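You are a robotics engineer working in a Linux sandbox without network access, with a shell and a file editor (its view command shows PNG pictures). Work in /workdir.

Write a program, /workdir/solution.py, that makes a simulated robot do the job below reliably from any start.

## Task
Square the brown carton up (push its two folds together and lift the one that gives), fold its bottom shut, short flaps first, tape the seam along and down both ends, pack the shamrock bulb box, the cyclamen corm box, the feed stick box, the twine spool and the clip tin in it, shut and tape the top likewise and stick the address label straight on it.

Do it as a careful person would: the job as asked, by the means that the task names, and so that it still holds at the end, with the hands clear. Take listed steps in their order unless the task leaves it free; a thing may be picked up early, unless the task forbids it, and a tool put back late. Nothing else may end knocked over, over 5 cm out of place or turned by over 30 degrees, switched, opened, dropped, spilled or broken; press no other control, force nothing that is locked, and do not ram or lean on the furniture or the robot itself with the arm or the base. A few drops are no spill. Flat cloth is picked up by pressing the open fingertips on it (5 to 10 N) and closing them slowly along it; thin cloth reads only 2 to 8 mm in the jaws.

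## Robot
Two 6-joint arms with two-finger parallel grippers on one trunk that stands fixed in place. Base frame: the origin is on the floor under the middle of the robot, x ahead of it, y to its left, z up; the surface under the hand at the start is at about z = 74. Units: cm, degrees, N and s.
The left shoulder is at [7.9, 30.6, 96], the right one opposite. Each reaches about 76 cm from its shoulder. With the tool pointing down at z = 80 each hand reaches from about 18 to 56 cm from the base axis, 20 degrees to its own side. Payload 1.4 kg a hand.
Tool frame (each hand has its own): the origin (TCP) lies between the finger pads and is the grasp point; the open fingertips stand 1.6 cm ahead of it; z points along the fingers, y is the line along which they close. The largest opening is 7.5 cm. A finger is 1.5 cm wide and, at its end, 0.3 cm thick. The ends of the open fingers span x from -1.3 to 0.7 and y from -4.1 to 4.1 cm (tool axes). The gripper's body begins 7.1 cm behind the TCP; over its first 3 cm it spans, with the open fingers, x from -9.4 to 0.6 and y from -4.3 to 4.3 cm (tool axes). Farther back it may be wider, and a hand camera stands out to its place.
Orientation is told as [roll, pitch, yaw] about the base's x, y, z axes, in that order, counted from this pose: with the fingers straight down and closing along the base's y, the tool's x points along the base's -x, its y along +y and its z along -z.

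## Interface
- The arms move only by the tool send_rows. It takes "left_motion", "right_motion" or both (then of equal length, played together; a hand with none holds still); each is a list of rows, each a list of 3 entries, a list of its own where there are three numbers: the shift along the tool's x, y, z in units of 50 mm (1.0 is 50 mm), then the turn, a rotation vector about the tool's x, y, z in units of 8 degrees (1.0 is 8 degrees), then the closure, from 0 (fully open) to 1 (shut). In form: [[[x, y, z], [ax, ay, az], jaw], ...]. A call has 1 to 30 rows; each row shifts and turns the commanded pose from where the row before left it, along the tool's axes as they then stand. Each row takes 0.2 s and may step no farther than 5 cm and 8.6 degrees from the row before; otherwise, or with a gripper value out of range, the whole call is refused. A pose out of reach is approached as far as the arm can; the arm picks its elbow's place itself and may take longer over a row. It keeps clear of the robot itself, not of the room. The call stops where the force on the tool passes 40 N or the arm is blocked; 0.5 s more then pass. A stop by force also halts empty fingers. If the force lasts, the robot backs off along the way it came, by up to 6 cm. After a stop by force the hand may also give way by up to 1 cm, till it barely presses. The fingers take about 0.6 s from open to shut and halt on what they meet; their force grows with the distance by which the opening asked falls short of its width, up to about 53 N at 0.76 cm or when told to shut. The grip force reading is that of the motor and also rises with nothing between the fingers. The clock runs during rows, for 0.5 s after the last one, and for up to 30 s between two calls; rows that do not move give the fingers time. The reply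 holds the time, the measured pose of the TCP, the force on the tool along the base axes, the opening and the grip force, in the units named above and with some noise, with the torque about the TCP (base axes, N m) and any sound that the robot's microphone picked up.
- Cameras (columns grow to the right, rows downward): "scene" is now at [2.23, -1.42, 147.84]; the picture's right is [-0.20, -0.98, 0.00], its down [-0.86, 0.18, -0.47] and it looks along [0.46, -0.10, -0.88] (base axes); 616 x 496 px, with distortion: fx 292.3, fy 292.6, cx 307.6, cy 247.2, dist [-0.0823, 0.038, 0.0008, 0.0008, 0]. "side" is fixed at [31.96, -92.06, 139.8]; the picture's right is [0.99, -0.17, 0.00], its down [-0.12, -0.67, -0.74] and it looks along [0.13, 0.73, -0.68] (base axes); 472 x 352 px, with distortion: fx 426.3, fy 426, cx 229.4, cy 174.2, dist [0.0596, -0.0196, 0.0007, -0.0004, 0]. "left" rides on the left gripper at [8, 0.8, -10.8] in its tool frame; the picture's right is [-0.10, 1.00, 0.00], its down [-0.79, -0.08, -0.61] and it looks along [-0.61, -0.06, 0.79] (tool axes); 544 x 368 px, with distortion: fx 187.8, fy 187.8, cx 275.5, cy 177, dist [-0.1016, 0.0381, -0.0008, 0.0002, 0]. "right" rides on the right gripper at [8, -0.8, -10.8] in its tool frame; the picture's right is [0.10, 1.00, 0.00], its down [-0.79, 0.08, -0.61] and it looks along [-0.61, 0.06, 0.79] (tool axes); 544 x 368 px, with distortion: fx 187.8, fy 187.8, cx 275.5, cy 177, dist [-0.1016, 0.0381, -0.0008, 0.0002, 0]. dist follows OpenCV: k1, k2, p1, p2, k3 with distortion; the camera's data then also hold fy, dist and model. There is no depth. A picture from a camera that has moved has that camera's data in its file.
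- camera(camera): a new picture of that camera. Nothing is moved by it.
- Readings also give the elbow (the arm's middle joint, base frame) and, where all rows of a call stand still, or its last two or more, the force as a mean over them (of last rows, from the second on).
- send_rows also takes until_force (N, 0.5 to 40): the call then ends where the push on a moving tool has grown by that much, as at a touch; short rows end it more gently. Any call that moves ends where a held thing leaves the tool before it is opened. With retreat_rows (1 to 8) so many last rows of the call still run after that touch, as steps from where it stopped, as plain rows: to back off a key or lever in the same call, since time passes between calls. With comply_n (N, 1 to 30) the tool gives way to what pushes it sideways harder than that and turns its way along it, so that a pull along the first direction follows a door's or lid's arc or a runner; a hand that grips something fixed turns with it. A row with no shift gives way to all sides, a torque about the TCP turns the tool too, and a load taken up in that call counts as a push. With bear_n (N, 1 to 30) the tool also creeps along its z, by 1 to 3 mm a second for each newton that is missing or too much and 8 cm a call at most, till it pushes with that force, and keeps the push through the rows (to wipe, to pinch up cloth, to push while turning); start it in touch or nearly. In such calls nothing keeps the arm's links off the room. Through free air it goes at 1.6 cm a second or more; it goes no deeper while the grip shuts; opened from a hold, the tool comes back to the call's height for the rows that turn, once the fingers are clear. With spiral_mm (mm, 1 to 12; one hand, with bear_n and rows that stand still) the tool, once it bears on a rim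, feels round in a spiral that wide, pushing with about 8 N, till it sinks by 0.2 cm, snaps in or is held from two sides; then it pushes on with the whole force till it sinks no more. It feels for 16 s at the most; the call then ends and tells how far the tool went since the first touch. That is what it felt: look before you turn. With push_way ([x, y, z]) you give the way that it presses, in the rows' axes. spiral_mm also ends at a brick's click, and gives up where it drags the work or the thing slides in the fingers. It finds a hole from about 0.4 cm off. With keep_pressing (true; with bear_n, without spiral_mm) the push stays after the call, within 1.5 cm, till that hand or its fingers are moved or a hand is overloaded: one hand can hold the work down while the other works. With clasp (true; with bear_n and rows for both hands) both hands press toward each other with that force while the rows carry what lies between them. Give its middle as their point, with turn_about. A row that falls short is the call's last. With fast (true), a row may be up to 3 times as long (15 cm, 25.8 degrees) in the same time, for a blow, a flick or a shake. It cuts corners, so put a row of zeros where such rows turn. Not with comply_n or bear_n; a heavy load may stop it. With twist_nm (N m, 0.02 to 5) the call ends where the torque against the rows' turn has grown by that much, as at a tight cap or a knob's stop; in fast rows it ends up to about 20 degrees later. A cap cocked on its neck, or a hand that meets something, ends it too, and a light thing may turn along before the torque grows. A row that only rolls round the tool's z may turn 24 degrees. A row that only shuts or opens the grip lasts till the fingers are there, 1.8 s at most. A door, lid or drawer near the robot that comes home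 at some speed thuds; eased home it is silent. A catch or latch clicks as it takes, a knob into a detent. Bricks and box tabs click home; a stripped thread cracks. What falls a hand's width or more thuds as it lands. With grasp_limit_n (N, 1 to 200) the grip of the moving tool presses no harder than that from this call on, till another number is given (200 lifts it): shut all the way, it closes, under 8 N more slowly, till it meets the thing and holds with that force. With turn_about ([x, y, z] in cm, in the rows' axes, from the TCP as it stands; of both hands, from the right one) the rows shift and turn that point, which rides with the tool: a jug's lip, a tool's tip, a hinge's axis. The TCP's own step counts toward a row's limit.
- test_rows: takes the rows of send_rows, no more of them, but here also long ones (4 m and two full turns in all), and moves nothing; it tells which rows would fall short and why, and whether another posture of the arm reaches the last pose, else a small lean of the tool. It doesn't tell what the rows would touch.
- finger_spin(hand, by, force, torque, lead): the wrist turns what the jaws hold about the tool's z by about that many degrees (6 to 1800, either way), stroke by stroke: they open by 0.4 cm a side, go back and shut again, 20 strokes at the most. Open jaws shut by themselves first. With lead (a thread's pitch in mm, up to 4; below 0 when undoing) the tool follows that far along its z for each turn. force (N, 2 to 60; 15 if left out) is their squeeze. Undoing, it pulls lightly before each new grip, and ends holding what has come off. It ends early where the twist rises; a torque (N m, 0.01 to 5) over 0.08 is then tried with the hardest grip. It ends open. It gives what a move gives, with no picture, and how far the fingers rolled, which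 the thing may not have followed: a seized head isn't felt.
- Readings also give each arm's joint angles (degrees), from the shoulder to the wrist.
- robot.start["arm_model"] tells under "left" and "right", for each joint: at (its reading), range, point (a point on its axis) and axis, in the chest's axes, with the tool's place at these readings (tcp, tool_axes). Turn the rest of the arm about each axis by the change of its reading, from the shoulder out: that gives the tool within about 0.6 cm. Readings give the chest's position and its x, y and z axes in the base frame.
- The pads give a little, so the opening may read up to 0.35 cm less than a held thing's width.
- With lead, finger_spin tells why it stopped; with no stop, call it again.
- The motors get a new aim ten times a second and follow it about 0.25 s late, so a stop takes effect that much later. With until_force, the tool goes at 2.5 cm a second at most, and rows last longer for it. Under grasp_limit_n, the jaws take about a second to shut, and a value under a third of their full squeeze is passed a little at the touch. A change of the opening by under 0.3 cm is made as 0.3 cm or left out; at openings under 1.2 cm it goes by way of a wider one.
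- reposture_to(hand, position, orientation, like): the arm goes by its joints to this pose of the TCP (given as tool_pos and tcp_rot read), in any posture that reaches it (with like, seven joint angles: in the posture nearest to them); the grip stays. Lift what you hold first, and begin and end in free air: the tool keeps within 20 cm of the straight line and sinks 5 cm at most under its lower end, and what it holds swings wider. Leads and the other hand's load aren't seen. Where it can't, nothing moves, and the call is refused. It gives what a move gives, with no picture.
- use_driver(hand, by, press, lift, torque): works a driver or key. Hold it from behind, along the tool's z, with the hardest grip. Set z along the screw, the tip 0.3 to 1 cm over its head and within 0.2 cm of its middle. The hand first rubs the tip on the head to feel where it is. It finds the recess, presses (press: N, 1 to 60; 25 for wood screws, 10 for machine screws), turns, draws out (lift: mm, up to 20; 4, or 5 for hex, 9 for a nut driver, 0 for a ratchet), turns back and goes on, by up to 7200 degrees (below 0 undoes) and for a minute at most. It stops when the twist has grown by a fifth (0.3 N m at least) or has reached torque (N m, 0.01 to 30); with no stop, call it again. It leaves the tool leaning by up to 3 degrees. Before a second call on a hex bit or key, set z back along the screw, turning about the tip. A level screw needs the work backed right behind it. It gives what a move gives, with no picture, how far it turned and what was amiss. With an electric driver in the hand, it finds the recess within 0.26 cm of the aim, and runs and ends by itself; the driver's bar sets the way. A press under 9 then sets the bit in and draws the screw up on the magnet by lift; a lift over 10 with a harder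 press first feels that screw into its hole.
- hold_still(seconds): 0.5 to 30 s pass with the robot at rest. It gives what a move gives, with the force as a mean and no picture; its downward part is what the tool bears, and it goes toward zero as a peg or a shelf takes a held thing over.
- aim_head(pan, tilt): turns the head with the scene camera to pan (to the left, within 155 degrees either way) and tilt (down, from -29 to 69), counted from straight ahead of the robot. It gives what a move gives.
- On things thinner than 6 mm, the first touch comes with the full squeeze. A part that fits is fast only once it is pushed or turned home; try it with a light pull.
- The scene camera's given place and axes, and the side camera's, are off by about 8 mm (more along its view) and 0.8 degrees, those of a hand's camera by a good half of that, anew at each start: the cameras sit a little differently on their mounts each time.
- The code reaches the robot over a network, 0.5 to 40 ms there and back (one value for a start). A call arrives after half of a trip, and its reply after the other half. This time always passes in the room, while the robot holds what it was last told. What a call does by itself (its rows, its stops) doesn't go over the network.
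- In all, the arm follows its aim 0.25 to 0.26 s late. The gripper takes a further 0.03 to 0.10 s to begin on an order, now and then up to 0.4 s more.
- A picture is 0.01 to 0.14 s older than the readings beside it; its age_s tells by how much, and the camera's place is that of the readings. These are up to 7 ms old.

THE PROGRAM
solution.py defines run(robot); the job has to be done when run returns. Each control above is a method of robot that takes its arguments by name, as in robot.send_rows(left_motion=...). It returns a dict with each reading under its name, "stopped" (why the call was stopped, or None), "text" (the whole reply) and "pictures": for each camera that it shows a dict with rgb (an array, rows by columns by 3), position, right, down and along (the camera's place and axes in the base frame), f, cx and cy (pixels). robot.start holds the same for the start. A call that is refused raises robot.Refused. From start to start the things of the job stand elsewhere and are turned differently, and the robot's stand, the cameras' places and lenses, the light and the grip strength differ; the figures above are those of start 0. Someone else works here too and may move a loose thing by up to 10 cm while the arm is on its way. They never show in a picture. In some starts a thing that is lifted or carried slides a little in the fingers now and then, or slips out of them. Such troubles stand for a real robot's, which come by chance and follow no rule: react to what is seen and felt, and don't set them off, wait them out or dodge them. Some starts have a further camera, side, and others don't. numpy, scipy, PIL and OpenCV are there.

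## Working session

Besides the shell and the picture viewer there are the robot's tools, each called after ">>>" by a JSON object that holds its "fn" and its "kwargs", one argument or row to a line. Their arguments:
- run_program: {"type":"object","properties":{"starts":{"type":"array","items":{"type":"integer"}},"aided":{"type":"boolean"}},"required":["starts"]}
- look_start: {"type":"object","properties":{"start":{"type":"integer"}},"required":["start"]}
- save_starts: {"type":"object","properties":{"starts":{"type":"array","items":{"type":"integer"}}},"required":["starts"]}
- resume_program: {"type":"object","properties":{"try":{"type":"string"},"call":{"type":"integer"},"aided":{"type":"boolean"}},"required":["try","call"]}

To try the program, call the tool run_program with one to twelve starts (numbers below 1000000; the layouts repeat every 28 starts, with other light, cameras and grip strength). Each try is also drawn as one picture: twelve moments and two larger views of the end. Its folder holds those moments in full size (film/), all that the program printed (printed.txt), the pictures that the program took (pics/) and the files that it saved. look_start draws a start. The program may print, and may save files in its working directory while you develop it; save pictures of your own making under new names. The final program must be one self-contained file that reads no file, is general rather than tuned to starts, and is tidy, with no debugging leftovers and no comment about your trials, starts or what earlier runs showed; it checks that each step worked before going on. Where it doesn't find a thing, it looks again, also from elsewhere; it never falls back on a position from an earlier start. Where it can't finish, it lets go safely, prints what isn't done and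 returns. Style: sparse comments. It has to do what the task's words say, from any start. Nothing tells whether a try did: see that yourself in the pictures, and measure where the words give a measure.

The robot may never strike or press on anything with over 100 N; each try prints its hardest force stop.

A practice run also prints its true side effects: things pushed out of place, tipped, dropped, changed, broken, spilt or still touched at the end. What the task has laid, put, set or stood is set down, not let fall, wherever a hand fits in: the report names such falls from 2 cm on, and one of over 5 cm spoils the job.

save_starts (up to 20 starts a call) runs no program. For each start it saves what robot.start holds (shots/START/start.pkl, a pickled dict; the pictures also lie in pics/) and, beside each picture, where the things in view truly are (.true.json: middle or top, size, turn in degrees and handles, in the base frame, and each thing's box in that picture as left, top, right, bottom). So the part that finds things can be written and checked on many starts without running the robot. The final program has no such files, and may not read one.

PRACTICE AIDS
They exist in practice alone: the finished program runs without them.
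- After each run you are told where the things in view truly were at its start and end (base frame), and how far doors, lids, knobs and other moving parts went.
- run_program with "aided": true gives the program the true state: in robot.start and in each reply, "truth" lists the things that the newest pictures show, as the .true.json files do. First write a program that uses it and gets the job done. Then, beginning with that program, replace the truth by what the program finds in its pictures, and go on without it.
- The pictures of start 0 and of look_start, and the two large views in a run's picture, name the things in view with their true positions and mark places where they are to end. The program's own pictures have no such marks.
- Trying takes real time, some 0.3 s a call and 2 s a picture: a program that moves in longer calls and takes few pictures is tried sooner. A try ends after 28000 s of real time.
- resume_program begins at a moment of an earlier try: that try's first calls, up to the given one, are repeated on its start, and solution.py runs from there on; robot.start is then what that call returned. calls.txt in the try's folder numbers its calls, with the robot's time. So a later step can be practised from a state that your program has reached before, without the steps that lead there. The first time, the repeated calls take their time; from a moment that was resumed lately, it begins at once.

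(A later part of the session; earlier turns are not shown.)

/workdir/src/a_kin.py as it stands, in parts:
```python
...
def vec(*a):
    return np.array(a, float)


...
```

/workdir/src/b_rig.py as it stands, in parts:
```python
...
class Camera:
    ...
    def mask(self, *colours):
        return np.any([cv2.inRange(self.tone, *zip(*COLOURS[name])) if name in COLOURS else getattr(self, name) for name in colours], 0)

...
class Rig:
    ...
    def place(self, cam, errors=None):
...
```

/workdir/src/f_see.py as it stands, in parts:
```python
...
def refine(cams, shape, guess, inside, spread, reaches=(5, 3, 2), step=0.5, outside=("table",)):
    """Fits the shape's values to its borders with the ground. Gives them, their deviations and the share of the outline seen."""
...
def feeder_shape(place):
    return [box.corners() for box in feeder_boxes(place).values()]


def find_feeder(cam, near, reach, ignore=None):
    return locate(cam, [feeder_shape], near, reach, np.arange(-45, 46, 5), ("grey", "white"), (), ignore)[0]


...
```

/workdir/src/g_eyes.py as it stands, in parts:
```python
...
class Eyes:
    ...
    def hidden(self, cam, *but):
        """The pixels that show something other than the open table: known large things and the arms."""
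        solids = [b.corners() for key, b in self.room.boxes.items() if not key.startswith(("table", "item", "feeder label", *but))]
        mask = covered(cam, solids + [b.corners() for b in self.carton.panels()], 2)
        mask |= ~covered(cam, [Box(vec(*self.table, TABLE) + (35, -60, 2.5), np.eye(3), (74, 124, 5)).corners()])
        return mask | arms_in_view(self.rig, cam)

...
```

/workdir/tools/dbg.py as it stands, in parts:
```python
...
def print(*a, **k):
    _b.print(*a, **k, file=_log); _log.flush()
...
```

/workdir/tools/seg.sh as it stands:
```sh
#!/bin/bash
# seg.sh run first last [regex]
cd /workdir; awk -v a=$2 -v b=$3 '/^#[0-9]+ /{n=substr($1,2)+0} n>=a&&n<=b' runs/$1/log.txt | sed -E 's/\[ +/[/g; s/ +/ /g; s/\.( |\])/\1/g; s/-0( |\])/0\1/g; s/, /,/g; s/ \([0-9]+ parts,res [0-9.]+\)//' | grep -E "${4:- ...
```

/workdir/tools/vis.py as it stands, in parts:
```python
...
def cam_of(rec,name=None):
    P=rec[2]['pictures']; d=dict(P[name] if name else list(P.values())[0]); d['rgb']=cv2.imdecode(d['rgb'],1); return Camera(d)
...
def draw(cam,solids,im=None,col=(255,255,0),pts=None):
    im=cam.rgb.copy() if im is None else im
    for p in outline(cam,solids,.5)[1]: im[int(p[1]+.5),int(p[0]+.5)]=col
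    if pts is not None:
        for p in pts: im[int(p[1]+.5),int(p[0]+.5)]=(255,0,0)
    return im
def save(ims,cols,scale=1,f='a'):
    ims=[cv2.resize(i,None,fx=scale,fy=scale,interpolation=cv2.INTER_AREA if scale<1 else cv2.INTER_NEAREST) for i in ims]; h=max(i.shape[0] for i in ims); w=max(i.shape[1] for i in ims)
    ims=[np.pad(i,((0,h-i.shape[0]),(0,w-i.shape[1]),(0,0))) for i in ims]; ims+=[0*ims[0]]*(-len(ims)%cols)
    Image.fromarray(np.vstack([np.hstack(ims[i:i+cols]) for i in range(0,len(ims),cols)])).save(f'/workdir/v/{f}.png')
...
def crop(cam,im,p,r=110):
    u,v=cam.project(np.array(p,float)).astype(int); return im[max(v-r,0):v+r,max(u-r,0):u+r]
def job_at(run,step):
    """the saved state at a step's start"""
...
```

```bash
cd /workdir; W=200 tools/seg.sh 119_start36 492 512 | cut -c1-170; ls runs/119_start36/pics; cat tools/vis.py
```

```text
#494 1266s go<rest | l p[26.7 46.2 101.3] e[0.7 0.2 -0.7] a1 F[2 3 3] o0.0
#495 1272s go<rest | r p[24.1 -52.1 103.1] e[0.1 -0.1 0.1] a0 F[2 -1 2] o5.58
#496 SEE label<attempt carton [43.2 -18.4 79.3] way -41.2 shear 90 fits 0.81/0.00
 carton [43.9 -18.8 79.3] moved[0.7 -0.4 0 ] turned[0 0 -1] shear 90 flaps [[90,90,90,90],[90,90,90,90]]
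#497 SEE feeder by scene: [61.4 8.8 -6.1] TRUE [60.2,8.6,81.5] y-95.0 t0
#499 1283s go<take_label | l p[51.9 10.1 81.8] e[-0.1 0.3 -0.1] a1 F[-1 1 3] o3.4
#500 1285s take_label<label | l p[55.7 9.4 82.1] e[-0.2 0 0.3] a1 F[-2 1 0] o3.4
#501 1286s take_label<label | l p[55.8 9.3 81.8] e[-0.2 0 0.1] a1 F[-1 -1 1] o3.4
#502 1287s take_label<label | l p[55.8 9.4 81.5] e[-0.3 0 -0.2] a1 F[-1 0 0] o0.47
#503 1288s take_label<label | l p[56.1 9.3 82.1] e[0 -0.1 0.4] a1 F[-1 0 1] o3.37
#504 1289s take_label<label | l p[55 9.7 81.2] e[-0.1 0.3 -0.7] a1 F[2 0 -2] o3.37
#505 1290s take_label<label | l p[55.1 9.5 81.8] e[-0.1 0.2 -0.4] a0 F[-1 1 -1] o3.37
#506 1291s take_label<label | l p[55.2 9.5 82 ] e[-0.1 0.2 -0.3] a1 F[-1 1 -1] o0.02
#507 1295s take_label<label | l p[45.9 10.4 84.6] e[-0.1 0 -0.3] a0 F[1 -1 -1] o0.02
#508 1298s take_label<label | l p[45.8 10.6 96.5] e[-0.2 0.2 -0.4] a0 F[1 0 -2] o0.02
#509 1302s go<lay_label | l p[37.8 -19.3 96 ] e[0.1 0.1 0.2] a1 F[0 1 -2] o0.02
#510 SEE label expected [39 -20.2 95.3] -40.7: [38.7 -21.5 95.3] -41.4 TRUE [40.7,-22.2,92.4] y-130.0 t39
#511 1308s lay_label<label | l p[36.7 -17 86.2] e[0.1 -0.1 0.5] a0 F[-1 0 2] o0.02
#512 1314s go<approach | r p[44.9 -25.6 90.4] e[0.1 -0.1 0.3] a1 F[-6 0 -2] o3.47
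551_scene.json
551_scene.png
556_scene.json
556_scene.png
557_scene.json
557_scene.png
570_scene.json
570_scene.png
586_scene.json
586_scene.png
587_scene.json
587_scene.png
589_right.json
589_right.png
598_right.json
598_right.png
import json,sys,glob,pickle
import numpy as np, cv2
from PIL import Image, ImageDraw
for _f in sorted(glob.glob('/workdir/src/*.py')): exec(open(_f).read())
np.set_printoptions(precision=2,suppress=True,linewidth=200)
def load(f):
    d=json.load(open(f[:-4]+'.json')); d['rgb']=np.array(Image.open(f).convert('RGB')); return Camera(d)
def tri(obs):
    A=np.zeros((3,3));b=np.zeros(3)
    for c,px in obs:
        d=unit(c.rays(np.array(px,float))); M=np.eye(3)-np.outer(d,d); A+=M;b+=M@c.pos
    p=np.linalg.solve(A,b)
    return p,[np.round(c.project(p)-px,1) for c,px in obs]
def ortho(c,o,ex,ey,w,h,res=0.1):
    u,v=np.meshgrid(np.arange(0,w,res),np.arange(0,h,res))
    px=c.project(o+u[...,None]*ex+v[...,None]*ey).astype(np.float32)
    return cv2.remap(c.rgb,px[...,0],px[...,1],cv2.INTER_CUBIC)
def records(run):
    out=[]
    with open(sorted(glob.glob(f'/workdir/runs/{run}*'))[0]+'/rec.pkl','rb') as f:
        while True:
            try: out.append(pickle.load(f))
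            except EOFError: break
    return out
def cam_of(rec,name=None):
    P=rec[2]['pictures']; d=dict(P[name] if name else list(P.values())[0]); d['rgb']=cv2.imdecode(d['rgb'],1); return Camera(d)
def thing(rec,name):
    for t in rec[2].get('truth',[]):
        if t['name']==name: return t
def pose_of(rec,h): return np.array(rec[2][h+'_tool_pos']),rpy(*rec[2][h+'_tcp_rot'])
def replay(run):
    """rig + cameras of a recorded run (no calibration applied)"""
    rs=records(run)
    class FR: start=dict(rs[0][2])
    rig=Rig(FR()); cams=[]
    for i,r in enumerate(rs[1:],1):
        if r[0]=='camera':
            name=r[1]['camera']; c=cam_of(r); c.name,c.given,c.truth,c.n=name,(c.pos,c.R),{t['name']:t for t in r[2].get('truth',[])},i
            if name in HANDS: c.reading,c.opening=rig.reading(name),rig.opening(name)
            cams.append(c)
        elif 'left_tool_pos' in r[2]: rig.last=r[2]
    return rig,cams
def draw(cam,solids,im=None,col=(255,255,0),pts=None):
    im=cam.rgb.copy() if im is None else im
    for p in outline(cam,solids,.5)[1]: im[int(p[1]+.5),int(p[0]+.5)]=col
    if pts is not None:
        for p in pts: im[int(p[1]+.5),int(p[0]+.5)]=(255,0,0)
    return im
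def save(ims,cols,scale=1,f='a'):
    ims=[cv2.resize(i,None,fx=scale,fy=scale,interpolation=cv2.INTER_AREA if scale<1 else cv2.INTER_NEAREST) for i in ims]; h=max(i.shape[0] for i in ims); w=max(i.shape[1] for i in ims)
    ims=[np.pad(i,((0,h-i.shape[0]),(0,w-i.shape[1]),(0,0))) for i in ims]; ims+=[0*ims[0]]*(-len(ims)%cols)
    Image.fromarray(np.vstack([np.hstack(ims[i:i+cols]) for i in range(0,len(ims),cols)])).save(f'/workdir/v/{f}.png')
def calibrated(run):
    rig,cams=replay(run); sc=cams[0]; tb=find_table(sc); fl=find_flat(sc)
    use=[sc]+[c for c in cams if c.name=='left'][:6]+[c for c in cams if c.name=='right'][:6]
    tb,fl=calibrate(rig,[sc],tb,fl,(8,4,3))
    if len(use)>1: tb,fl=calibrate(rig,use,tb,fl,(30,20,10,5,3))
    for c in cams: rig.place(c)
    return rig,cams,tb,fl
sys.path.insert(0,'/workdir/tools'); from layouts import layout
def true_flat(n):
    t=layout(n)['brown carton inside']; true=vec(*t['top'][:2],0)+heading(t['yaw']+90)*4.5; true[2]=t['yaw']; return true
def shot(n):
    class FR: start=pickle.load(open(f'/workdir/shots/{n}/start.pkl','rb'))
    rig=Rig(FR()); c=Camera(FR.start['pictures']['scene']); c.name,c.given='scene',(c.pos,c.R)
    tb=find_table(c); fl=true_flat(n); tb,fl=calibrate(rig,[c],tb,fl,(10,6,4,3)); return rig,c,tb,fl
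def to_seen(n,fl,p):
    t=true_flat(n); return turn(Z,fl[2]-t[2])@(vec(*p)-vec(*t[:2],0))+vec(*fl[:2],0)
def fit_truth(truth,guess):
    obs=[];a=guess.shear;fl=guess.flaps.copy();W=('front','right','back','left')
    for t in truth.values():
        w=t['name'].split()
        if t['name']=='brown carton': obs.append((None,0,t['centre']))
        elif 'carton' in w and w[-1]=='wall':
            obs.append((None,W.index(w[2]),t['centre'])); a=180-t['now'] if w[2]=='back' else t['now']
        elif 'carton' in w and w[-1]=='flap':
            e=int(w[3]=='top'); fl[e,W.index(w[2])]=t['now']; obs.append((e,W.index(w[2]),t['pivot']))
    if len(obs)<3: return None
    def make(x): return Carton(guess.middle+x[:3],from_rotvec(x[3:6])@guess.axes,a,fl)
    def f(x):
        c=make(x); return np.r_[np.concatenate([(c.wall(i)[0] if e is None else c.flap(e,i)[0])-p for e,i,p in obs]),x*.002]
    return make(least_squares(f,np.zeros(6)).x)
def state_of(run):
    f=sorted(glob.glob(f'/workdir/runs/{run}*/state*.pkl'),key=lambda f:int(f.split('state')[-1][:-4]))[-1]; return pickle.load(open(f,'rb'))
def placed(run):
    """cameras of a run with the run's own calibration"""
    rig,cams=replay(run); st=state_of(run); rig.head_error=st['rig']['head_error']
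    for h in HANDS: rig.arms[h].errors=st['rig']['arms'][h]['errors']
    return rig,[rig.place(c) for c in cams]
def crop(cam,im,p,r=110):
    u,v=cam.project(np.array(p,float)).astype(int); return im[max(v-r,0):v+r,max(u-r,0):u+r]
def job_at(run,step):
    """the saved state at a step's start"""
    d=sorted(glob.glob(f'/workdir/runs/{run}*'))[0]; K={c.__name__:c for c in (Box,Carton,Item,Arm)}
    def live(o):
        if isinstance(o,dict) and '__kind' in o:
            x=object.__new__(K[o['__kind']]); x.__dict__.update({k:live(v) for k,v in o.items() if k!='__kind'}); return x
        if isinstance(o,dict): return {k:live(v) for k,v in o.items()}
        if type(o) in (list,tuple): return type(o)(live(v) for v in o)
        return o
    s=[x for x in (live(pickle.load(open(f,'rb'))) for f in glob.glob(d+'/state*.pkl')) if x['step']==step][0]
    rs=records(run)
    class FR: start=dict(rs[0][2])
    J=Job(FR()); vars(J).update(s['job']); vars(J.rig).update(s['rig']); vars(J.room).update(s['room']); return J,rs
```

```bash
cd /workdir && cat src/h_square.py; W=250 tools/seg.sh 118_start37 81 136 | cut -c1-210
```

```text
def jaw_for(opening):
    return float(np.clip(1 - opening / 7.5, 0, 1))


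def pressed(poses, jaw, forces, point=TIP):
    forces = np.broadcast_to(forces, (len(poses), 3))
    return [(p, R, jaw, (force, point)) for (p, R), force in zip(poses, forces)]


def spun(z, x, angles=(0, -50, 50, -100, 100)):
    return [aim(z, turn(z, a) @ x) for a in angles]


def swept_zones(poses, opening):
    """The ground that a hand passes over at the height of the items."""
    points = np.vstack([np.vstack(hand_points(opening)) @ R.T + p for p, R in poses])
    low = np.float32(points[points[:, 2] < TABLE + 4.3, :2])
    return [Box(vec(*middle, TABLE), turn(Z, yaw), (*size, 60)) for middle, size, yaw in [cv2.minAreaRect(low)]] if len(low) else []


# The tube's angle, its shift to the right, the push along the right wall and across it, and the right hand's lean.
CRACKING = [(2, 0, 21, 0), (9, 0, 21, 2), (15, 0, 17, 3.5), (26, 0, 12, 3.5), (36, 0, 10, 3), (47, 0, 9, 3), (58, 0, 8, 3), (69, 0, 7, 3)]
RAISING = [(0, 0, 7, 2, 10), (26, 0, 10, 3.5, 10), (36, 0, 9, 3, 10), (47, 0, 8, 3, 7), (60, 0, 7, 3, 0), (75, 0, 8, 3, -10), (90, 0, 8, 3, -23),
           (90, 0.2, 7, 3, -23), (90, 9, 7, 3, -23), (105, 9, 10, 2.5, -35), (120, 9, 7, 2.5, -42), (138, 9, 4, 2.5, -46)]
SQUARE, AJAR = 8, 7
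CLASP = 4.8


class Tube:
    """The carton's states on the way through some steps, a centimetre left of where it lies."""

    def __init__(self, flat, steps):
        self.ex, self.ey = ex, ey = flat.axes[:, 0], flat.axes[:, 2]
        angles = [max(step[0], flat.shear) for step in steps]
        feet = [vec(*flat.wall(0)[0][:2], TABLE) + ex * (step[1] * (flat.shear < 50) - 1) for step in steps]
        self.states = [lying_carton(foot, ex, angle) for foot, angle in zip(feet, angles)]
        self.scenes = [state.panels() for state in self.states]
        self.left = [foot - ey * 3 - ex * 12.6 + Z * (2.5 if step[1] else 0.1) for foot, step in zip(feet, steps)]
        self.right = [foot - ey * 3 + ex * 12 + self.way(angle) * 17 + Z * CARD for foot, angle in zip(feet, angles)]
        self.pushes = [self.way(angle + 90) * step[3] - self.way(angle) * step[2] for angle, step in zip(angles, steps)]
        self.braces = [ex * (3 + step[1] / 3) if step[1] else ex * (-push @ ex - 1) - Z * 4 for push, step in zip(self.pushes, steps)]

    def way(self, angle):
        return self.ex * cos(angle) + Z * sin(angle)

    def leaning(self, side, swing, lean, flip=1):
        d = turn(Z, side * swing) @ self.ex * side
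        return aim(d * sin(lean) - Z * cos(lean), -cross(Z, d) * side * flip)


class Squarer(Eyes):
    cracks = 0

    def bracing(self, flat, **more):
        """The left fingertip's path at the left fold, and how hard the hand is put to it."""
        room, tube = self.room, Tube(flat, RAISING[:SQUARE + 1])
        choices = [tube.leaning(1, 0, 35, -1)] + [tube.leaning(1, swing, 35 + swing / 8) for swing in (0, 25, 50, 65)]
        poses = room.stroke("left", tube.left[:2], choices, tube.scenes, stiff=(20, 20, 20), wanted=1.5, other=(), **more)
        cost = room.cost
        poses += room.stroke("left", tube.left[2:], [poses[-1][1]], tube.scenes[2:], after=poses[-1][1], other=(), **more)
        return pressed(poses, 1, tube.braces), max(cost, room.cost / 1.5)

    def cracking(self, flat, **more):
        """The right fingertip's corner in the right fold."""
        tube, corner = Tube(flat, CRACKING), vec(0.7, 0.3, 1.6)
        choices = [tube.leaning(-1, *pair) for pair in ((60, 47), (40, 44), (20, 42))]
        tips, scenes = [tube.right[0] + tube.ex * 3] + tube.right, tube.scenes[:1] + tube.scenes
        poses = self.room.stroke("right", tips, choices, scenes, point=corner, stiff=(10, 10, 10), wanted=1.5, other=(), **more)
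        return pressed(poses[1:], 1, tube.pushes, corner), self.room.cost

    def raising(self, flat, **more):
        """The right fingers' flank on the right fold, leaning over it more and more."""
        tube = Tube(flat, RAISING)
        axes = [aim(-tube.way(90 - step[4]) + tube.ey * 0.15, -tube.ey) for step in RAISING]
        flank = vec(0, -0.8 * np.sign(axes[0][:, 1] @ tube.ex), 0.4)
        tips = [tip + Z * 0.3 for tip in tube.right]
        poses = self.room.stroke("right", tips, [axes], tube.scenes, point=flank, stiff=(6, 0.7, 6), other=(), **more)
        return pressed(poses, 1, tube.pushes, flank), 2 * self.room.cost

    def squaring_cost(self, flat, bound=np.inf):
        cost = 0
        for plan, weight in ((self.bracing, 1.7), (self.cracking, 1), (self.raising, 1)):
            if cost < bound:
                cost = max(cost, weight * plan(flat, skip=("item",))[1])
        return cost

    def opening_place(self, bearable):
        """The flat carton as it lies or, if the hands lack room there, slid to the nearest place where they have it."""
        flat = self.carton
        best = (0 if flat.shear > AJAR else self.squaring_cost(flat), flat)
        if best[0] < bearable:
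            return flat
        foot, way = flat.wall(0)[0], bearing(flat.axes[:, 0])
        fixed = [box for key, box in self.room.boxes.items() if not key.startswith(("table", "item"))]

        def gap(carton):
            points = np.vstack([edge_points(box.corners()[[0, 2, 6, 4]], True, 2) for box in carton.panels()])
            return min(points[:, 0].min() - 16.8, *(box.distance(points).min() for box in fixed))

        shifts = product((0, -4, -8, -12, 4), (0, -4, 4), (0, -88 - way, -98 - way))
        for dx, dy, yaw in sorted(shifts, key=lambda d: np.hypot(*d[:2]) + 0.15 * abs(d[2]))[1:]:
            half, there = (lying_carton(foot + vec(dx, dy, 0) * s, heading(way + yaw * s), 2) for s in (0.5, 1))
            if there.middle[0] > self.table[0] + 8 and gap(there) > 1.2 and gap(half) > min(gap(flat), 1.2):
                best = min(best, (self.squaring_cost(there, best[0]), there), key=lambda option: option[0])
                if best[0] < 2.5:
                    break
        return best[1]

    def dragging(self, hand, ends, s, t):
        """A cost, the poses of an upright fingertip on the flat carton at both ends of its way, and its shift."""
        tips = [c.wall(0)[0] + c.axes[:, 0] * s + c.axes[:, 2] * t + Z for c in ends]
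        out, bent = heading(bearing(tips[0] - shoulder(hand))), Box(PLATFORM.middle, PLATFORM.axes, PLATFORM.half * 2 + 7)
        choices = [R for lean in (10, 28) for R in spun(out * sin(lean) - Z * cos(lean), -out, (0, 60, -60))]
        poses = self.room.stroke(hand, tips, choices, [[bent]] * 2, stiff=(2, 2, 0.3), play=8, skip=("table",), other=())
        return self.room.cost - 0.1 * t, *poses, tips[1] - tips[0]

    def slide(self, there):
        """Drags the flat carton under the fingertips of both hands."""
        flat, paths = self.carton, {}
        for hand, spots in zip(HANDS, ([(-2, 3), (-5, -3), (-8, -9)], [(21, 3), (21, -5)])):
            _, start, end, way = min((self.dragging(hand, (flat, there), *spot) for spot in spots), key=lambda option: option[0])
            pull = way / max(np.linalg.norm(way), 3) * 3 - Z * 9
            paths[hand] = [start, (*start, 1, (-Z * 9, TIP)), (*start, 1, (pull, TIP)), end, (), (*end, 1, (-Z * 9, TIP)), (*end, 1, NO_PUSH)]
            self.go(hand, start[0] + Z * 4, start[1], 1)
        if moved(flat, self.see_carton()) < 2:
            self.must(paths, step=0.7, spin=2.5)
            self.must({hand: [(path[-1][0] + Z * 6,)] for hand, path in paths.items()})
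            self.rest(*HANDS)
            self.see_carton(there, reach=8)

    def square(self):
        """Pushes the folds together and lifts the right one, then folds the tube well past square, so that it stays open."""
        flat = self.carton
        ex, ajar = flat.axes[:, 0], flat.shear > AJAR
        left, right = self.bracing(flat)[0], (self.raising if ajar else self.cracking)(flat)[0]
        self.go("left", left[0][0] + Z * 6, left[0][1], 1)
        self.go("right", right[0][0] + ex * 3 + Z * 6, right[0][1], 1)
        if moved(flat, self.see_carton()) > 0.8:
            return
        self.must({"left": [(left[0][0] + Z,)]}, step=1.5)
        self.must({"left": [(*left[0][:3], (-Z * 3, TIP))]}, step=0.3)
        if not ajar:
            self.crack(flat, left[0], right, (0.5, 0.62, 0.38)[self.cracks % 3])
            self.cracks += 1
            there = Tube(flat, CRACKING).states[2]
            seen = self.see_tube(there, (18, 6))
            if seen.shear <= AJAR or np.linalg.norm((seen.wall(0)[0] - there.wall(0)[0]) @ there.axes * (1, 1, 0.5)) > 1.8:
                self.must({"left": [(None, None, 1, NO_PUSH), (left[0][0] + Z * 6,)]}, step=0.8)
                return
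            flat = lying_carton(flat.wall(0)[0], ex, seen.shear)
            right = self.raising(flat)[0]
            self.go("right", right[0][0] + ex * 3 + Z * 3, right[0][1], 1, 1.5)
        self.raise_tube(flat, left, right)
        self.see_tube(self.carton, (88, 58, 28))

    def crack(self, flat, left, right, hover):
        """A flat tube opens only if the right fingertip meets its fold between the two layers, so that height is felt from the table."""
        rig, tube = self.rig, Tube(flat, CRACKING)
        p, R, _, (_, corner) = right[0]
        ex = tube.ex
        left = pressed([left[:2]] * len(right), 1, tube.braces)
        self.must({"right": [(p + ex * 3 + Z * 0.5,)]}, step=1.5)
        self.must({"right": [(p + ex * 3 - Z * 0.5, R, 1, (-Z * 3, corner))]}, step=0.3)
        level = rig.pose("right")[0][2] + hover
        p = vec(*p[:2], level)
        for gap in (3, 2.6, 2.2, 1.8):
            self.must({"right": [(p + ex * gap, R, 1, NO_PUSH)]}, step=0.3)
            p[2] += 0.7 * (level - rig.pose("right")[0][2])
        self.must({"right": [(p, R, 1, (-ex * 4, corner))]}, step=0.3)
        light = (None, None, None, (ex * 3 - Z * 4, TIP))
        if (p - rig.pose("right")[0]) @ ex < 1.3:
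            self.must({"left": [light, left[0]], "right": [(p, R, 1, (-ex * 7, corner)), (p, R, 1, right[0][3])]}, step=0.6)
            self.must({"left": left[1:], "right": right[1:]}, step=0.6)
            self.must({"left": [light], "right": [pose[:3] + (NO_PUSH,) for pose in right[:2:-1]]}, step=1)
            p, R = right[3][:2]
        self.must({"right": [(p + ex * 4, R, 1, NO_PUSH)]}, step=0.8)

    def raise_tube(self, flat, left, right):
        tube = Tube(flat, RAISING)
        p, R, _, (_, flank) = right[0]
        ex = tube.ex
        self.must({"right": [(p + ex * 2.5, R)]}, step=1.2)
        self.must({"right": [(p, R, 1, (-ex * 3, flank))]}, step=0.4)
        self.must({"left": left, "right": right[:len(left)]}, step=0.6)
        p, R = left[-1][:2]
        self.must({"left": [(p - ex * 2 + Z, R, 1, NO_PUSH), (p - ex * 3 + Z * 4,)]})
        self.carton = tube.states[SQUARE]
        self.rest("left")
        self.must({"right": right[SQUARE + 1:]}, step=0.6)
        self.rig.wait(2)
        p, R = right[SQUARE][:2]
        self.must({"right": right[-2:SQUARE - 1:-1] + [(p, R, 1, NO_PUSH)]}, step=0.8)
        self.must({"right": [(p + tube.way(30) * 5,), (p + tube.way(30) * 9 + Z * 3,)]}, step=0.6)

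    def clasp_plan(self, place, way, roll, lift):
        """The shut right fingertips on one end wall, and on the other the open left ones, which turn the carton and keep it square.
        Fingers hold on a wall only while they are nearly level. Gives the carton's states, the hands' poses, the left opening and a cost."""
        room, carton = self.room, self.carton
        start = bearing(carton.axes[:, 0])
        square = 92 + np.clip(0.5 * (90 - carton.shear), -6, 6) if carton.limp else 90.0
        states = [carton] * 2
        for s in np.linspace(0, 1, 7):
            state = carton.but(shear=carton.shear + (square - carton.shear) * min(2 * s, 1)).rolled(roll * s)
            states.append(state.at(carton.middle + (vec(*place, 0) - carton.middle) * s, start + wrap(way - start) * s).on_table(lift))
        states += [states[-1].on_table(-0.2), states[-1].on_table()]
        ups = np.sign(np.round(carton.axes[2] + states[-1].axes[2]))
        scenes, frames = [c.panels() for c in states], [c.frame() for c in states]
        low = carton.stance == UPRIGHT and not roll and not self.packed
        away = np.r_[1, np.zeros(len(states) - 2), 1]
        tips = {h: [c.wall(i)[0] - c.wall(i)[1] * 4.5 * ups[1] + c.axes[:, 2] * (1.5 + low) * ups[2] + c.wall(i)[2] * (CARD / 2 + 3 * off) + Z * 2.5 * off
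                    for c, off in zip(states, away)] for h, i in zip(HANDS, (3, 1))}
        if low:
            choices = [[aim(ex * cos(30) - Z * sin(30), ey * side) for ex, ey, _ in frames] for side in (-1, 1)]
            left = room.stroke("left", tips["left"], choices, scenes, stiff=(3, 1, 1), play=8, other=())
        else:
            sides = [side for side in (Z, -Z, Y, -Y)[:2 if carton.limp else 4] if max(c.axes[2] @ side for c in states) < 0.3]
            choices = [[aim(-c.wall(3)[2], c.axes @ side) for c in states] for side in sides]
            left = room.stroke("left", tips["left"], choices, scenes, opening=CLASP, stiff=(30, 0.8, 30), play=15 if roll else 30, slack=2, dip=9, other=())
        cost = room.cost
        for rises, more in (((22, 10), dict(play=10, dip=10)), ((40, 65, 90), dict(play=30))):
            choices = [[aim(-ex, Z * sin(a) - ey * cos(a)) @ turn(Y, -27) for ex, ey, _ in frames] for a in rises]
            right = room.stroke("right", tips["right"], choices, scenes, point=FRONT, stiff=(3, 0.8, 1), slack=0, other=(), **more)
            if roll or room.cost < 8:
                break
        return states, {"left": left, "right": right}, CLASP * (not low), cost + room.cost

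    def carry(self, place, way, roll=0, lift=1.2):
        """Takes the carton between both hands, rolls it about its seam and sets it down at a place, with the seam a given way."""
        rig = self.rig
        for _ in range(5):
            states, poses, opening, _ = self.clasp_plan(place, way, roll, lift)
            if self.clear(self.zones + swept_zones(poses["left"], opening), 0.8):
                continue
            squeeze = np.array([c.axes[:, 0] for c in states[1:-1]]) * (8.5 if roll else 13 if not opening else 11 if self.packed else 7)
            paths = {"left": pressed(poses["left"][1:-1], jaw_for(opening), squeeze), "right": pressed(poses["right"][1:-1], 1, -squeeze)}
            for h in HANDS:
                self.go(h, *poses[h][0], paths[h][0][2])
            if moved(self.carton, self.see_carton()) < 1:
                break
        else:
            raise Failed("the carton does not stay where it is")
        self.must({h: [paths[h][0][:3]] for h in HANDS}, step=0.7)
        self.must({h: [(None, None, None, (paths[h][0][3][0] * k / 5, TIP)) for k in range(1, 6)] for h in HANDS})
        for first, last in ((1, 4), (4, 6), (6, 8)):
            self.must({h: paths[h][first:last] for h in HANDS}, step=1.0, spin=4)
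            tips = [p + R @ TIP for p, R in map(rig.pose, HANDS)]
            if (tips[1] - tips[0]) @ states[last].axes[:, 0] < LONG - 3:
                print("The carton has slipped from the hands.")
                break
        else:
            self.must({h: paths[h][-1:] for h in HANDS}, step=0.5)
            last = len(states) - 1
        self.must({h: [(None, None, None, (rig.goal[h][3][0] * k / 4, TIP)) for k in (3, 2, 1, 0)] for h in HANDS})
        out = {h: states[last].axes[:, 0] * side for h, side in zip(HANDS, (-1, 1))}
        self.must({h: [(rig.goal[h][0] + out[h] * 1.5,), (rig.goal[h][0] + out[h] * 3 + Z * 2.5,)] for h in HANDS}, step=0.8)
        ends = (states[-1], states[0]) if roll else states[-1:]
        self.see_carton(*(c.but(shear=90.0).at(states[last].middle, bearing(states[last].axes[:, 0])) for c in ends))

    def bring(self, place, way, within=2.0):
        """Shifts the carton to a place; it is lifted only while it stands on open flaps. Packed, it drifts in a long turn."""
        swing = wrap(way - bearing(self.carton.axes[:, 0]))
        if self.packed and abs(swing) > 22:
            self.carry(place, way - swing / 2, 0, 0)
        for slack in (0, 1.5, 2.5, 3.5):
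            if moved(self.carton, self.carton.at(place, way)) < within + slack and abs(self.carton.shear - 90) < 4 + slack:
                return
            self.carry(place, way, 0, 1.2 * (self.carton.stance == BOTTOM_UP))
        raise Failed("the carton did not come to its place")
#81 SEE square<open_up carton [38.2 -24.7 74.5] way -85.7 shear 2 fits 0.60/0.00
 carton [38.2 -24.5 74.8] moved[0 0.2 0.3] turned[0 -1 0] shear 2 flaps [[0,0,0,0],[0,0,0,0]]
#82 202s square<open_up | l p[33.6 -1.7 76.7] e[0.1 0 0.2] a1 F[-2 1 1] o0.0
#83 204s square<open_up | l p[33.2 -1.2 75.2] e[-0.3 0.6 -0.2] a1 F[0 0 5] o0.0
#84 205s crack<square | r p[37.3 -48.7 76.7] e[0 -0.2 0.3] a0 F[3 -4 -2] o0.0
#85 207s crack<square | r p[37.3 -48.7 76.1] e[0.1 -0.2 0.6] a1 F[-3 2 6] o0.0
#86 209s crack<square | r p[37.2 -48.5 76.4] e[0 0 -0.2] a0 F[0 -1 0] o0.0
#87 210s crack<square | r p[37 -48.1 76.5] e[-0.2 0 -0.2] a1 F[1 -1 0] o0.0
#88 211s crack<square | r p[37.1 -47.8 76.5] e[-0.1 -0.1 -0.3] a1 F[1 -2 -1] o0.0
#89 212s crack<square | r p[37 -47.4 76.6] e[-0.2 -0.1 -0.2] a1 F[1 -1 -1] o0.0
#90 215s crack<square | r p[36.4 -43.7 77.3] e[-0.6 1.8 0.5] a5 F[1 0 -1] o0.0
#91 217s crack<square | r p[37.5 -49.4 77 ] e[0.2 0.1 0.2] a0 F[-3 3 1] o0.0
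#92 SEE see_tube<square carton [38 -24.6 74.7] way -86.2 shear 3 fits 0.64/0.00 0.61/0.00
 carton [38.2 -24.3 74.8] moved[0.1 0.2 0.1] turned[0 -1 0] shear 2 flaps [[0,0,0,0],[0,0,0,0]]
#93 220s square<open_up | l p[33.3 -1.5 81.1] e[-0.1 0.2 -0.3] a0 F[-1 1 0] o0.0
#94 221s go<square | l p[33.4 -1.5 81.2] e[-0.1 0.1 -0.2] a0 F[0 0 -1] o0.0
#95 222s go<square | r p[37 -48.6 82 ] e[0 -0.1 -0.4] a0 F[-2 3 0] o0.0
#96 SEE square<open_up carton [38.1 -24.5 74.7] way -86.2 shear 3 fits 0.62/0.00
 carton [38.2 -24.3 74.8] moved[0.1 0.2 0.1] turned[0 -1 0] shear 2 flaps [[0,0,0,0],[0,0,0,0]]
#97 224s square<open_up | l p[33.5 -1.7 76.7] e[0 -0.1 0.3] a1 F[1 0 1] o0.0
#98 226s square<open_up | l p[33.1 -1.1 75.2] e[-0.4 0.5 -0.2] a2 F[-2 2 4] o0.0
#99 227s crack<square | r p[37 -48.6 77.2] e[0 -0.1 0.3] a0 F[0 -1 1] o0.0
#100 230s crack<square | r p[37.1 -48.7 76.1] e[0.2 -0.3 0.2] a1 F[-5 5 5] o0.0
#101 232s crack<square | r p[36.8 -48.3 76.5] e[-0.1 0.2 -0.2] a1 F[-3 3 0] o0.0
#102 232s crack<square | r p[36.7 -48.1 76.6] e[-0.2 0 -0.3] a1 F[0 -1 0] o0.0
#103 233s crack<square | r p[36.7 -47.7 76.7] e[-0.2 -0.1 -0.2] a1 F[2 -2 0] o0.0
#104 234s crack<square | r p[36.6 -47.2 76.7] e[-0.3 0 -0.3] a1 F[1 -2 -1] o0.0
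#105 237s crack<square | r p[36.2 -43.7 77.6] e[-0.5 1.8 0.6] a5 F[1 0 -1] o0.0
#106 239s crack<square | r p[37.3 -49.3 77.1] e[0.3 0.1 0.1] a0 F[5 -4 -2] o0.0
#107 SEE see_tube<square carton [38.1 -24.6 74.7] way -86.2 shear 3 fits 0.64/0.00 0.62/0.00
 carton [38.2 -24.3 74.8] moved[0.1 0.2 0.1] turned[0 -1 0] shear 2 flaps [[0,0,0,0],[0,0,0,0]]
#108 242s square<open_up | l p[33.3 -1.5 81 ] e[-0.2 0.1 -0.4] a0 F[1 1 -2] o0.0
#109 250s go<slide | l p[40.2 -13.4 81.1] e[0.1 0 0.3] a1 F[-2 2 0] o0.0
#110 256s go<slide | r p[41.7 -36.8 80.6] e[0.1 -0.1 -0.1] a0 F[3 -1 -1] o0.0
#111 SEE slide<open_up carton [38 -24.5 74.7] way -85.8 shear 3 fits 0.39/0.00
 carton [38.2 -24.3 74.8] moved[0.2 0.2 0.1] turned[0 0 0] shear 2 flaps [[0,0,0,0],[0,0,0,0]]
#112 262s slide<open_up | l p[40 -9.9 76.8] e[-0.1 -0.4 0 ] a1 F[-1 3 0] o0.0 | r p[42 -33.2 77 ] e[0.4 -0.6 0.3] a1 F[0 0 1] o0.0
#113 263s slide<open_up | l p[39.9 -9.7 82.5] e[-0.3 -0.2 -0.3] a1 F[-5 6 -1] o0.0 | r p[41.6 -32.8 82.5] e[0 -0.2 -0.3] a1 F[-2 0 -2] o0.0
#115 273s go<rest | l p[26.1 45.9 102.1] e[0.1 -0.1 0.1] a0 F[2 1 2] o0.0
#116 278s go<rest | r p[24.2 -51.9 102.7] e[0.2 0.1 -0.3] a1 F[1 -1 0] o0.0
#117 SEE slide<open_up carton [38.3 -21.7 74.5] way -85.0 shear 2 fits 0.61/0.01
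 carton [38.2 -21.5 74.7] moved[0 0.3 0.2] turned[-1 -1 0] shear 2 flaps [[0,0,0,0],[0,0,0,0]]
#119 286s go<square | l p[33.4 1.1 81.6] e[0.1 0 0.2] a1 F[-2 1 1] o0.0
#120 291s go<square | r p[37.7 -45.7 82.1] e[0.1 -0.1 0.2] a0 F[-2 2 1] o0.0
#121 SEE square<open_up carton [38.3 -21.7 74.5] way -85.0 shear 2 fits 0.61/0.01
 carton [38.3 -21.6 74.8] moved[0 0.1 0.3] turned[0 -1 0] shear 2 flaps [[0,0,0,0],[0,0,0,0]]
#122 292s square<open_up | l p[33.3 1.1 76.5] e[0.1 0 0.1] a1 F[-1 0 1] o0.0
#123 294s square<open_up | l p[32.9 1.5 75.1] e[-0.3 0.4 -0.3] a1 F[0 1 4] o0.0
#124 296s crack<square | r p[37.5 -45.7 76.6] e[0 -0.1 0.2] a0 F[-2 2 2] o0.0
#125 298s crack<square | r p[37.6 -45.9 75.4] e[0 -0.2 0 ] a1 F[-5 4 4] o0.0
#126 299s crack<square | r p[37.6 -45.6 75.6] e[0 0.1 -0.2] a0 F[1 -1 0] o0.0
#127 300s crack<square | r p[37.4 -45.2 75.7] e[-0.1 0.1 -0.2] a0 F[1 0 -1] o0.0
#128 301s crack<square | r p[37.4 -44.8 75.7] e[-0.1 0.1 -0.3] a1 F[1 -1 -1] o0.0
#129 302s crack<square | r p[37.4 -44.4 75.9] e[-0.1 0 -0.2] a0 F[2 -3 -2] o0.0
#130 305s crack<square | r p[37 -41.6 76.4] e[-0.3 1.1 0.3] a3 F[1 -4 -1] o0.0
#131 308s crack<square | l p[35.2 -5.4 80.3] e[2 -6.5 4.9] a18 F[2 0 -2] o0.0 | r p[34.5 -34.5 80.2] e[-2.8 8.1 4.2] a25 F[-1 0 0] o0.0
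#133 317s crack<square | l p[33.3 0.2 75.5] e[0 -0.9 0.1] a2 F[1 -1 -2] o0.0 | r p[35.6 -30.9 90.4] e[-0.7 0.9 -0.8] a3 F[2 -1 -1] o0.0
#134 321s crack<square | l p[33.2 0.8 75.2] e[0 -0.3 -0.2] a1 F[1 -1 1] o0.0 | r p[37.2 -40.7 83.1] e[0 0.2 0.3] a1 F[-3 2 1] o0.0
#135 323s crack<square | r p[37.7 -44.9 82.9] e[0.2 0.1 0.1] a0 F[-1 1 1] o0.0
#136 SEE see_tube<square carton [38.5 -22.1 74.7] way -85.0 shear 3 fits 0.67/0.00 0.66/0.00
 carton [38.6 -22 74.8] moved[0.1 0.2 0.1] turned[0 -1 0] shear 2 flaps [[0,0,0,0],[0,0,0,0]]
```

```bash
cd /workdir; W=250 tools/seg.sh 118_start37 159 219 | grep -v "go<" | cut -c1-190
```

```text
#159 SEE square<open_up carton [35.3 -21.9 74.5] way -84.6 shear 2 fits 0.49/0.00
 carton [35.2 -21.8 74.7] moved[0 0.1 0.2] turned[0 0 0] shear 2 flaps [[0,0,0,0],[0,0,0,0]]
#160 393s square<open_up | l p[30.1 1 76.5] e[0 -0.1 0.1] a0 F[-2 1 2] o0.0
#161 395s square<open_up | l p[29.6 1.5 75.1] e[-0.5 0.5 -0.3] a2 F[-1 1 4] o0.0
#162 396s crack<square | r p[33.8 -45.9 76.4] e[0.1 -0.2 0.1] a0 F[-1 2 2] o0.0
#163 399s crack<square | r p[33.5 -45.8 75.2] e[-0.2 -0.1 -0.1] a1 F[-1 1 4] o0.0
#164 400s crack<square | r p[33.7 -45.6 75.5] e[0 0 -0.3] a0 F[0 0 -2] o0.0
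#165 401s crack<square | r p[33.6 -45.3 75.7] e[0 0 -0.2] a0 F[0 -3 -2] o0.0
#166 402s crack<square | r p[33.6 -44.9 75.7] e[0 0 -0.2] a0 F[1 -1 -1] o0.0
#167 403s crack<square | r p[33.4 -44.5 75.8] e[-0.1 0 -0.2] a1 F[0 -1 -1] o0.0
#168 406s crack<square | r p[33 -41.6 76.1] e[-0.4 1.1 0.2] a3 F[0 -3 0] o0.0
#169 410s crack<square | l p[32.7 -5.5 80.8] e[2.6 -6.5 5.4] a19 F[0 1 0] o0.0 | r p[28.8 -32.9 79 ] e[-4.6 9.7 3 ] a29 F[-1 0 1] o0.0
#171 418s crack<square | l p[30.3 0.3 75.6] e[0.2 -0.7 0.2] a2 F[-1 0 1] o0.0 | r p[30.3 -30.3 89.9] e[-2 1.6 -1.2] a7 F[0 -1 -1] o0.0
#172 422s crack<square | l p[30 0.8 75.2] e[-0.1 -0.2 -0.2] a1 F[0 0 1] o0.0 | r p[33.2 -40.8 82.7] e[0 0.2 0 ] a1 F[0 2 0] o0.0
#173 424s crack<square | r p[33.8 -44.9 82.7] e[0.2 0 0 ] a0 F[0 0 0] o0.0
#174 SEE see_tube<square carton [36 -22.9 75.1] way -84.2 shear 6 fits 0.46/0.02 0.57/0.02
 carton [35.8 -22.7 74.8] moved[-0.2 0.2 -0.3] turned[0 -1 0] shear 2 flaps [[0,0,0,0],[0,0,0,0]]
#175 427s square<open_up | l p[29.7 1.2 81.2] e[-0.4 0.2 -0.2] a0 F[0 0 -2] o0.0
#178 SEE square<open_up carton [36 -22.9 75.1] way -84.2 shear 6 fits 0.57/0.03
 carton [35.8 -22.7 74.8] moved[-0.2 0.2 -0.3] turned[0 -1 0] shear 2 flaps [[0,0,0,0],[0,0,0,0]]
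#179 434s square<open_up | l p[30.6 -0.1 76.7] e[-0.1 0.1 0.3] a0 F[-2 2 2] o0.0
#180 436s square<open_up | l p[30.1 0.4 75.2] e[-0.5 0.6 -0.3] a2 F[-1 2 5] o0.0
#181 437s crack<square | r p[35.9 -46.9 78 ] e[0.2 -0.1 0.4] a0 F[0 0 2] o0.0
#182 439s crack<square | r p[35.9 -47.3 75.9] e[0.2 -0.5 -0.7] a2 F[-1 1 0] o0.0
#183 440s crack<square | r p[35.7 -46.9 76.4] e[0.1 -0.1 -0.1] a0 F[0 0 0] o0.0
#184 441s crack<square | r p[35.5 -46.5 76.4] e[-0.1 -0.1 -0.1] a0 F[1 -1 -1] o0.0
#185 442s crack<square | r p[35.4 -46.1 76.5] e[-0.1 -0.1 -0.2] a0 F[2 -2 -1] o0.0
#186 443s crack<square | r p[35.4 -45.7 76.5] e[-0.1 -0.1 -0.1] a0 F[1 -2 -2] o0.0
#187 446s crack<square | r p[34.7 -42.1 77.2] e[-0.7 1.7 0.6] a5 F[0 -1 -1] o0.0
#188 448s crack<square | r p[36 -47.7 76.8] e[0.3 0.1 0.2] a1 F[-1 2 1] o0.0
#189 SEE see_tube<square carton [36 -22.8 75.1] way -84.4 shear 6 fits 0.46/0.01 0.56/0.02
 carton [35.8 -22.6 74.8] moved[-0.2 0.2 -0.3] turned[0 -1 0] shear 2 flaps [[0,0,0,0],[0,0,0,0]]
#190 451s square<open_up | l p[30.4 0 80.9] e[-0.3 0.2 -0.5] a1 F[1 -1 -3] o0.0
#193 SEE square<open_up carton [36 -22.8 75.1] way -84.4 shear 6 fits 0.56/0.02
 carton [35.8 -22.6 74.8] moved[-0.2 0.1 -0.3] turned[0 -1 0] shear 2 flaps [[0,0,0,0],[0,0,0,0]]
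#194 455s square<open_up | l p[30.8 -0.2 76.6] e[0.1 -0.1 0.2] a0 F[0 0 1] o0.0
#195 457s square<open_up | l p[30.4 0.5 75.2] e[-0.4 0.5 -0.2] a2 F[0 0 3] o0.0
#196 458s crack<square | r p[35.7 -46.8 78 ] e[0.1 -0.1 0.4] a0 F[-3 2 2] o0.0
#197 460s crack<square | r p[35.8 -47.3 76 ] e[0.2 -0.6 -0.6] a2 F[0 -1 0] o0.0
#198 462s crack<square | r p[35.6 -46.7 76.4] e[0 -0.1 0 ] a0 F[-1 1 0] o0.0
#199 463s crack<square | r p[35.5 -46.4 76.2] e[-0.1 -0.1 -0.2] a1 F[1 -1 0] o0.0
#200 464s crack<square | r p[35.5 -45.9 76.3] e[0 0 -0.2] a0 F[3 -5 -2] o0.0
#201 464s crack<square | r p[35.4 -45.6 76.3] e[0 -0.1 -0.2] a0 F[2 -2 -2] o0.0
#202 467s crack<square | r p[34.7 -42 77.1] e[-0.6 1.6 0.5] a5 F[0 -2 -1] o0.0
#203 469s crack<square | r p[36 -47.5 76.8] e[0.3 0.1 0.2] a0 F[-3 4 1] o0.0
#204 SEE see_tube<square carton [36 -22.3 75.1] way -84.7 shear 6 fits 0.46/0.01 0.57/0.02
 carton [35.8 -22.2 74.8] moved[-0.2 0.1 -0.3] turned[0 -1 0] shear 2 flaps [[0,0,0,0],[0,0,0,0]]
#205 472s square<open_up | l p[30.7 0.3 81.1] e[-0.1 0.3 -0.3] a0 F[-3 1 -1] o0.0
#208 SEE square<open_up carton [36 -22.3 75.1] way -84.7 shear 6 fits 0.57/0.02
 carton [35.8 -22.2 74.8] moved[-0.2 0.1 -0.3] turned[0 -1 0] shear 2 flaps [[0,0,0,0],[0,0,0,0]]
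#209 476s square<open_up | l p[30.7 0.4 76.7] e[-0.2 0 0.3] a0 F[-2 1 1] o0.0
#210 478s square<open_up | l p[30.4 1 75.2] e[-0.4 0.5 -0.2] a2 F[0 1 4] o0.0
#211 480s crack<square | r p[35.6 -46.3 77.9] e[0.1 -0.1 0.3] a0 F[-1 2 2] o0.0
#212 482s crack<square | r p[35.8 -46.8 75.9] e[0.3 -0.6 -0.7] a2 F[0 -1 1] o0.0
#213 483s crack<square | r p[35.6 -46.2 76.4] e[0.1 0 0 ] a0 F[-3 3 3] o0.0
#214 484s crack<square | r p[35.3 -45.9 76.2] e[-0.1 -0.1 -0.2] a1 F[1 -2 -1] o0.0
#215 485s crack<square | r p[35.4 -45.5 76.4] e[0 -0.1 -0.2] a1 F[2 -2 -1] o0.0
#216 486s crack<square | r p[35.4 -45 76.4] e[0.1 0 -0.2] a1 F[1 -2 -1] o0.0
#217 489s crack<square | r p[34.6 -41.5 77.1] e[-0.5 1.7 0.6] a5 F[0 -1 0] o0.0
#218 490s crack<square | r p[35.9 -47.1 76.8] e[0.3 0.1 0.3] a1 F[-1 2 0] o0.0
#219 SEE see_tube<square carton [36 -22 75.1] way -85.0 shear 6 fits 0.46/0.00 0.57/0.02
 carton [35.8 -21.8 74.8] moved[-0.3 0.1 -0.3] turned[0 -1 0] shear 2 flaps [[0,0,0,0],[0,0,0,0]]
```

```bash
cd /workdir && cat > /tmp/feed.py <<'E'
exec(open('/workdir/tools/vis.py').read())
J,rs=job_at('119_start36',9)
rig=J.rig
rig.last=rs[495][2]
c=cam_of(rs[497]); c.name,c.given='scene',(c.pos,c.R); rig.place(c)
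hid=J.hidden(c,'feeder')
pl=find_feeder(c,J.feeder,12,hid); print(J.feeder,pl)
P=vec(*pl[:2],78)
m=np.uint8(np.dstack([c.mask('grey','white'),c.mask('table'),hid])*200)
ims=[crop(c,i,P,40) for i in (c.rgb,draw(c,feeder_shape(J.feeder)),draw(c,feeder_shape(pl)),m)]
save(ims,4,4)
for g in (J.feeder,pl): print(refine([c],feeder_shape,g,("grey","white"),(1.5,1.5,10),[8,4,3,2]), refine([c],feeder_shape,g,("grey","white"),(1.5,1.5,10),[3,2]))
E
python3 /tmp/feed.py
```

```text
[59.93  8.93 -7.43] [61.38  8.79 -6.06]
(array([61.54,  8.77, -5.91]), array([0.17, 0.11, 1.39]), np.float64(0.6639344262295082)) (array([59.94,  8.97, -7.49]), array([0.28, 0.11, 1.39]), np.float64(0.5573770491803278))
(array([61.6 ,  8.75, -5.67]), array([0.16, 0.11, 1.42]), np.float64(0.6475409836065574)) (array([61.59,  8.76, -5.75]), array([0.16, 0.11, 1.39]), np.float64(0.6557377049180327))
```

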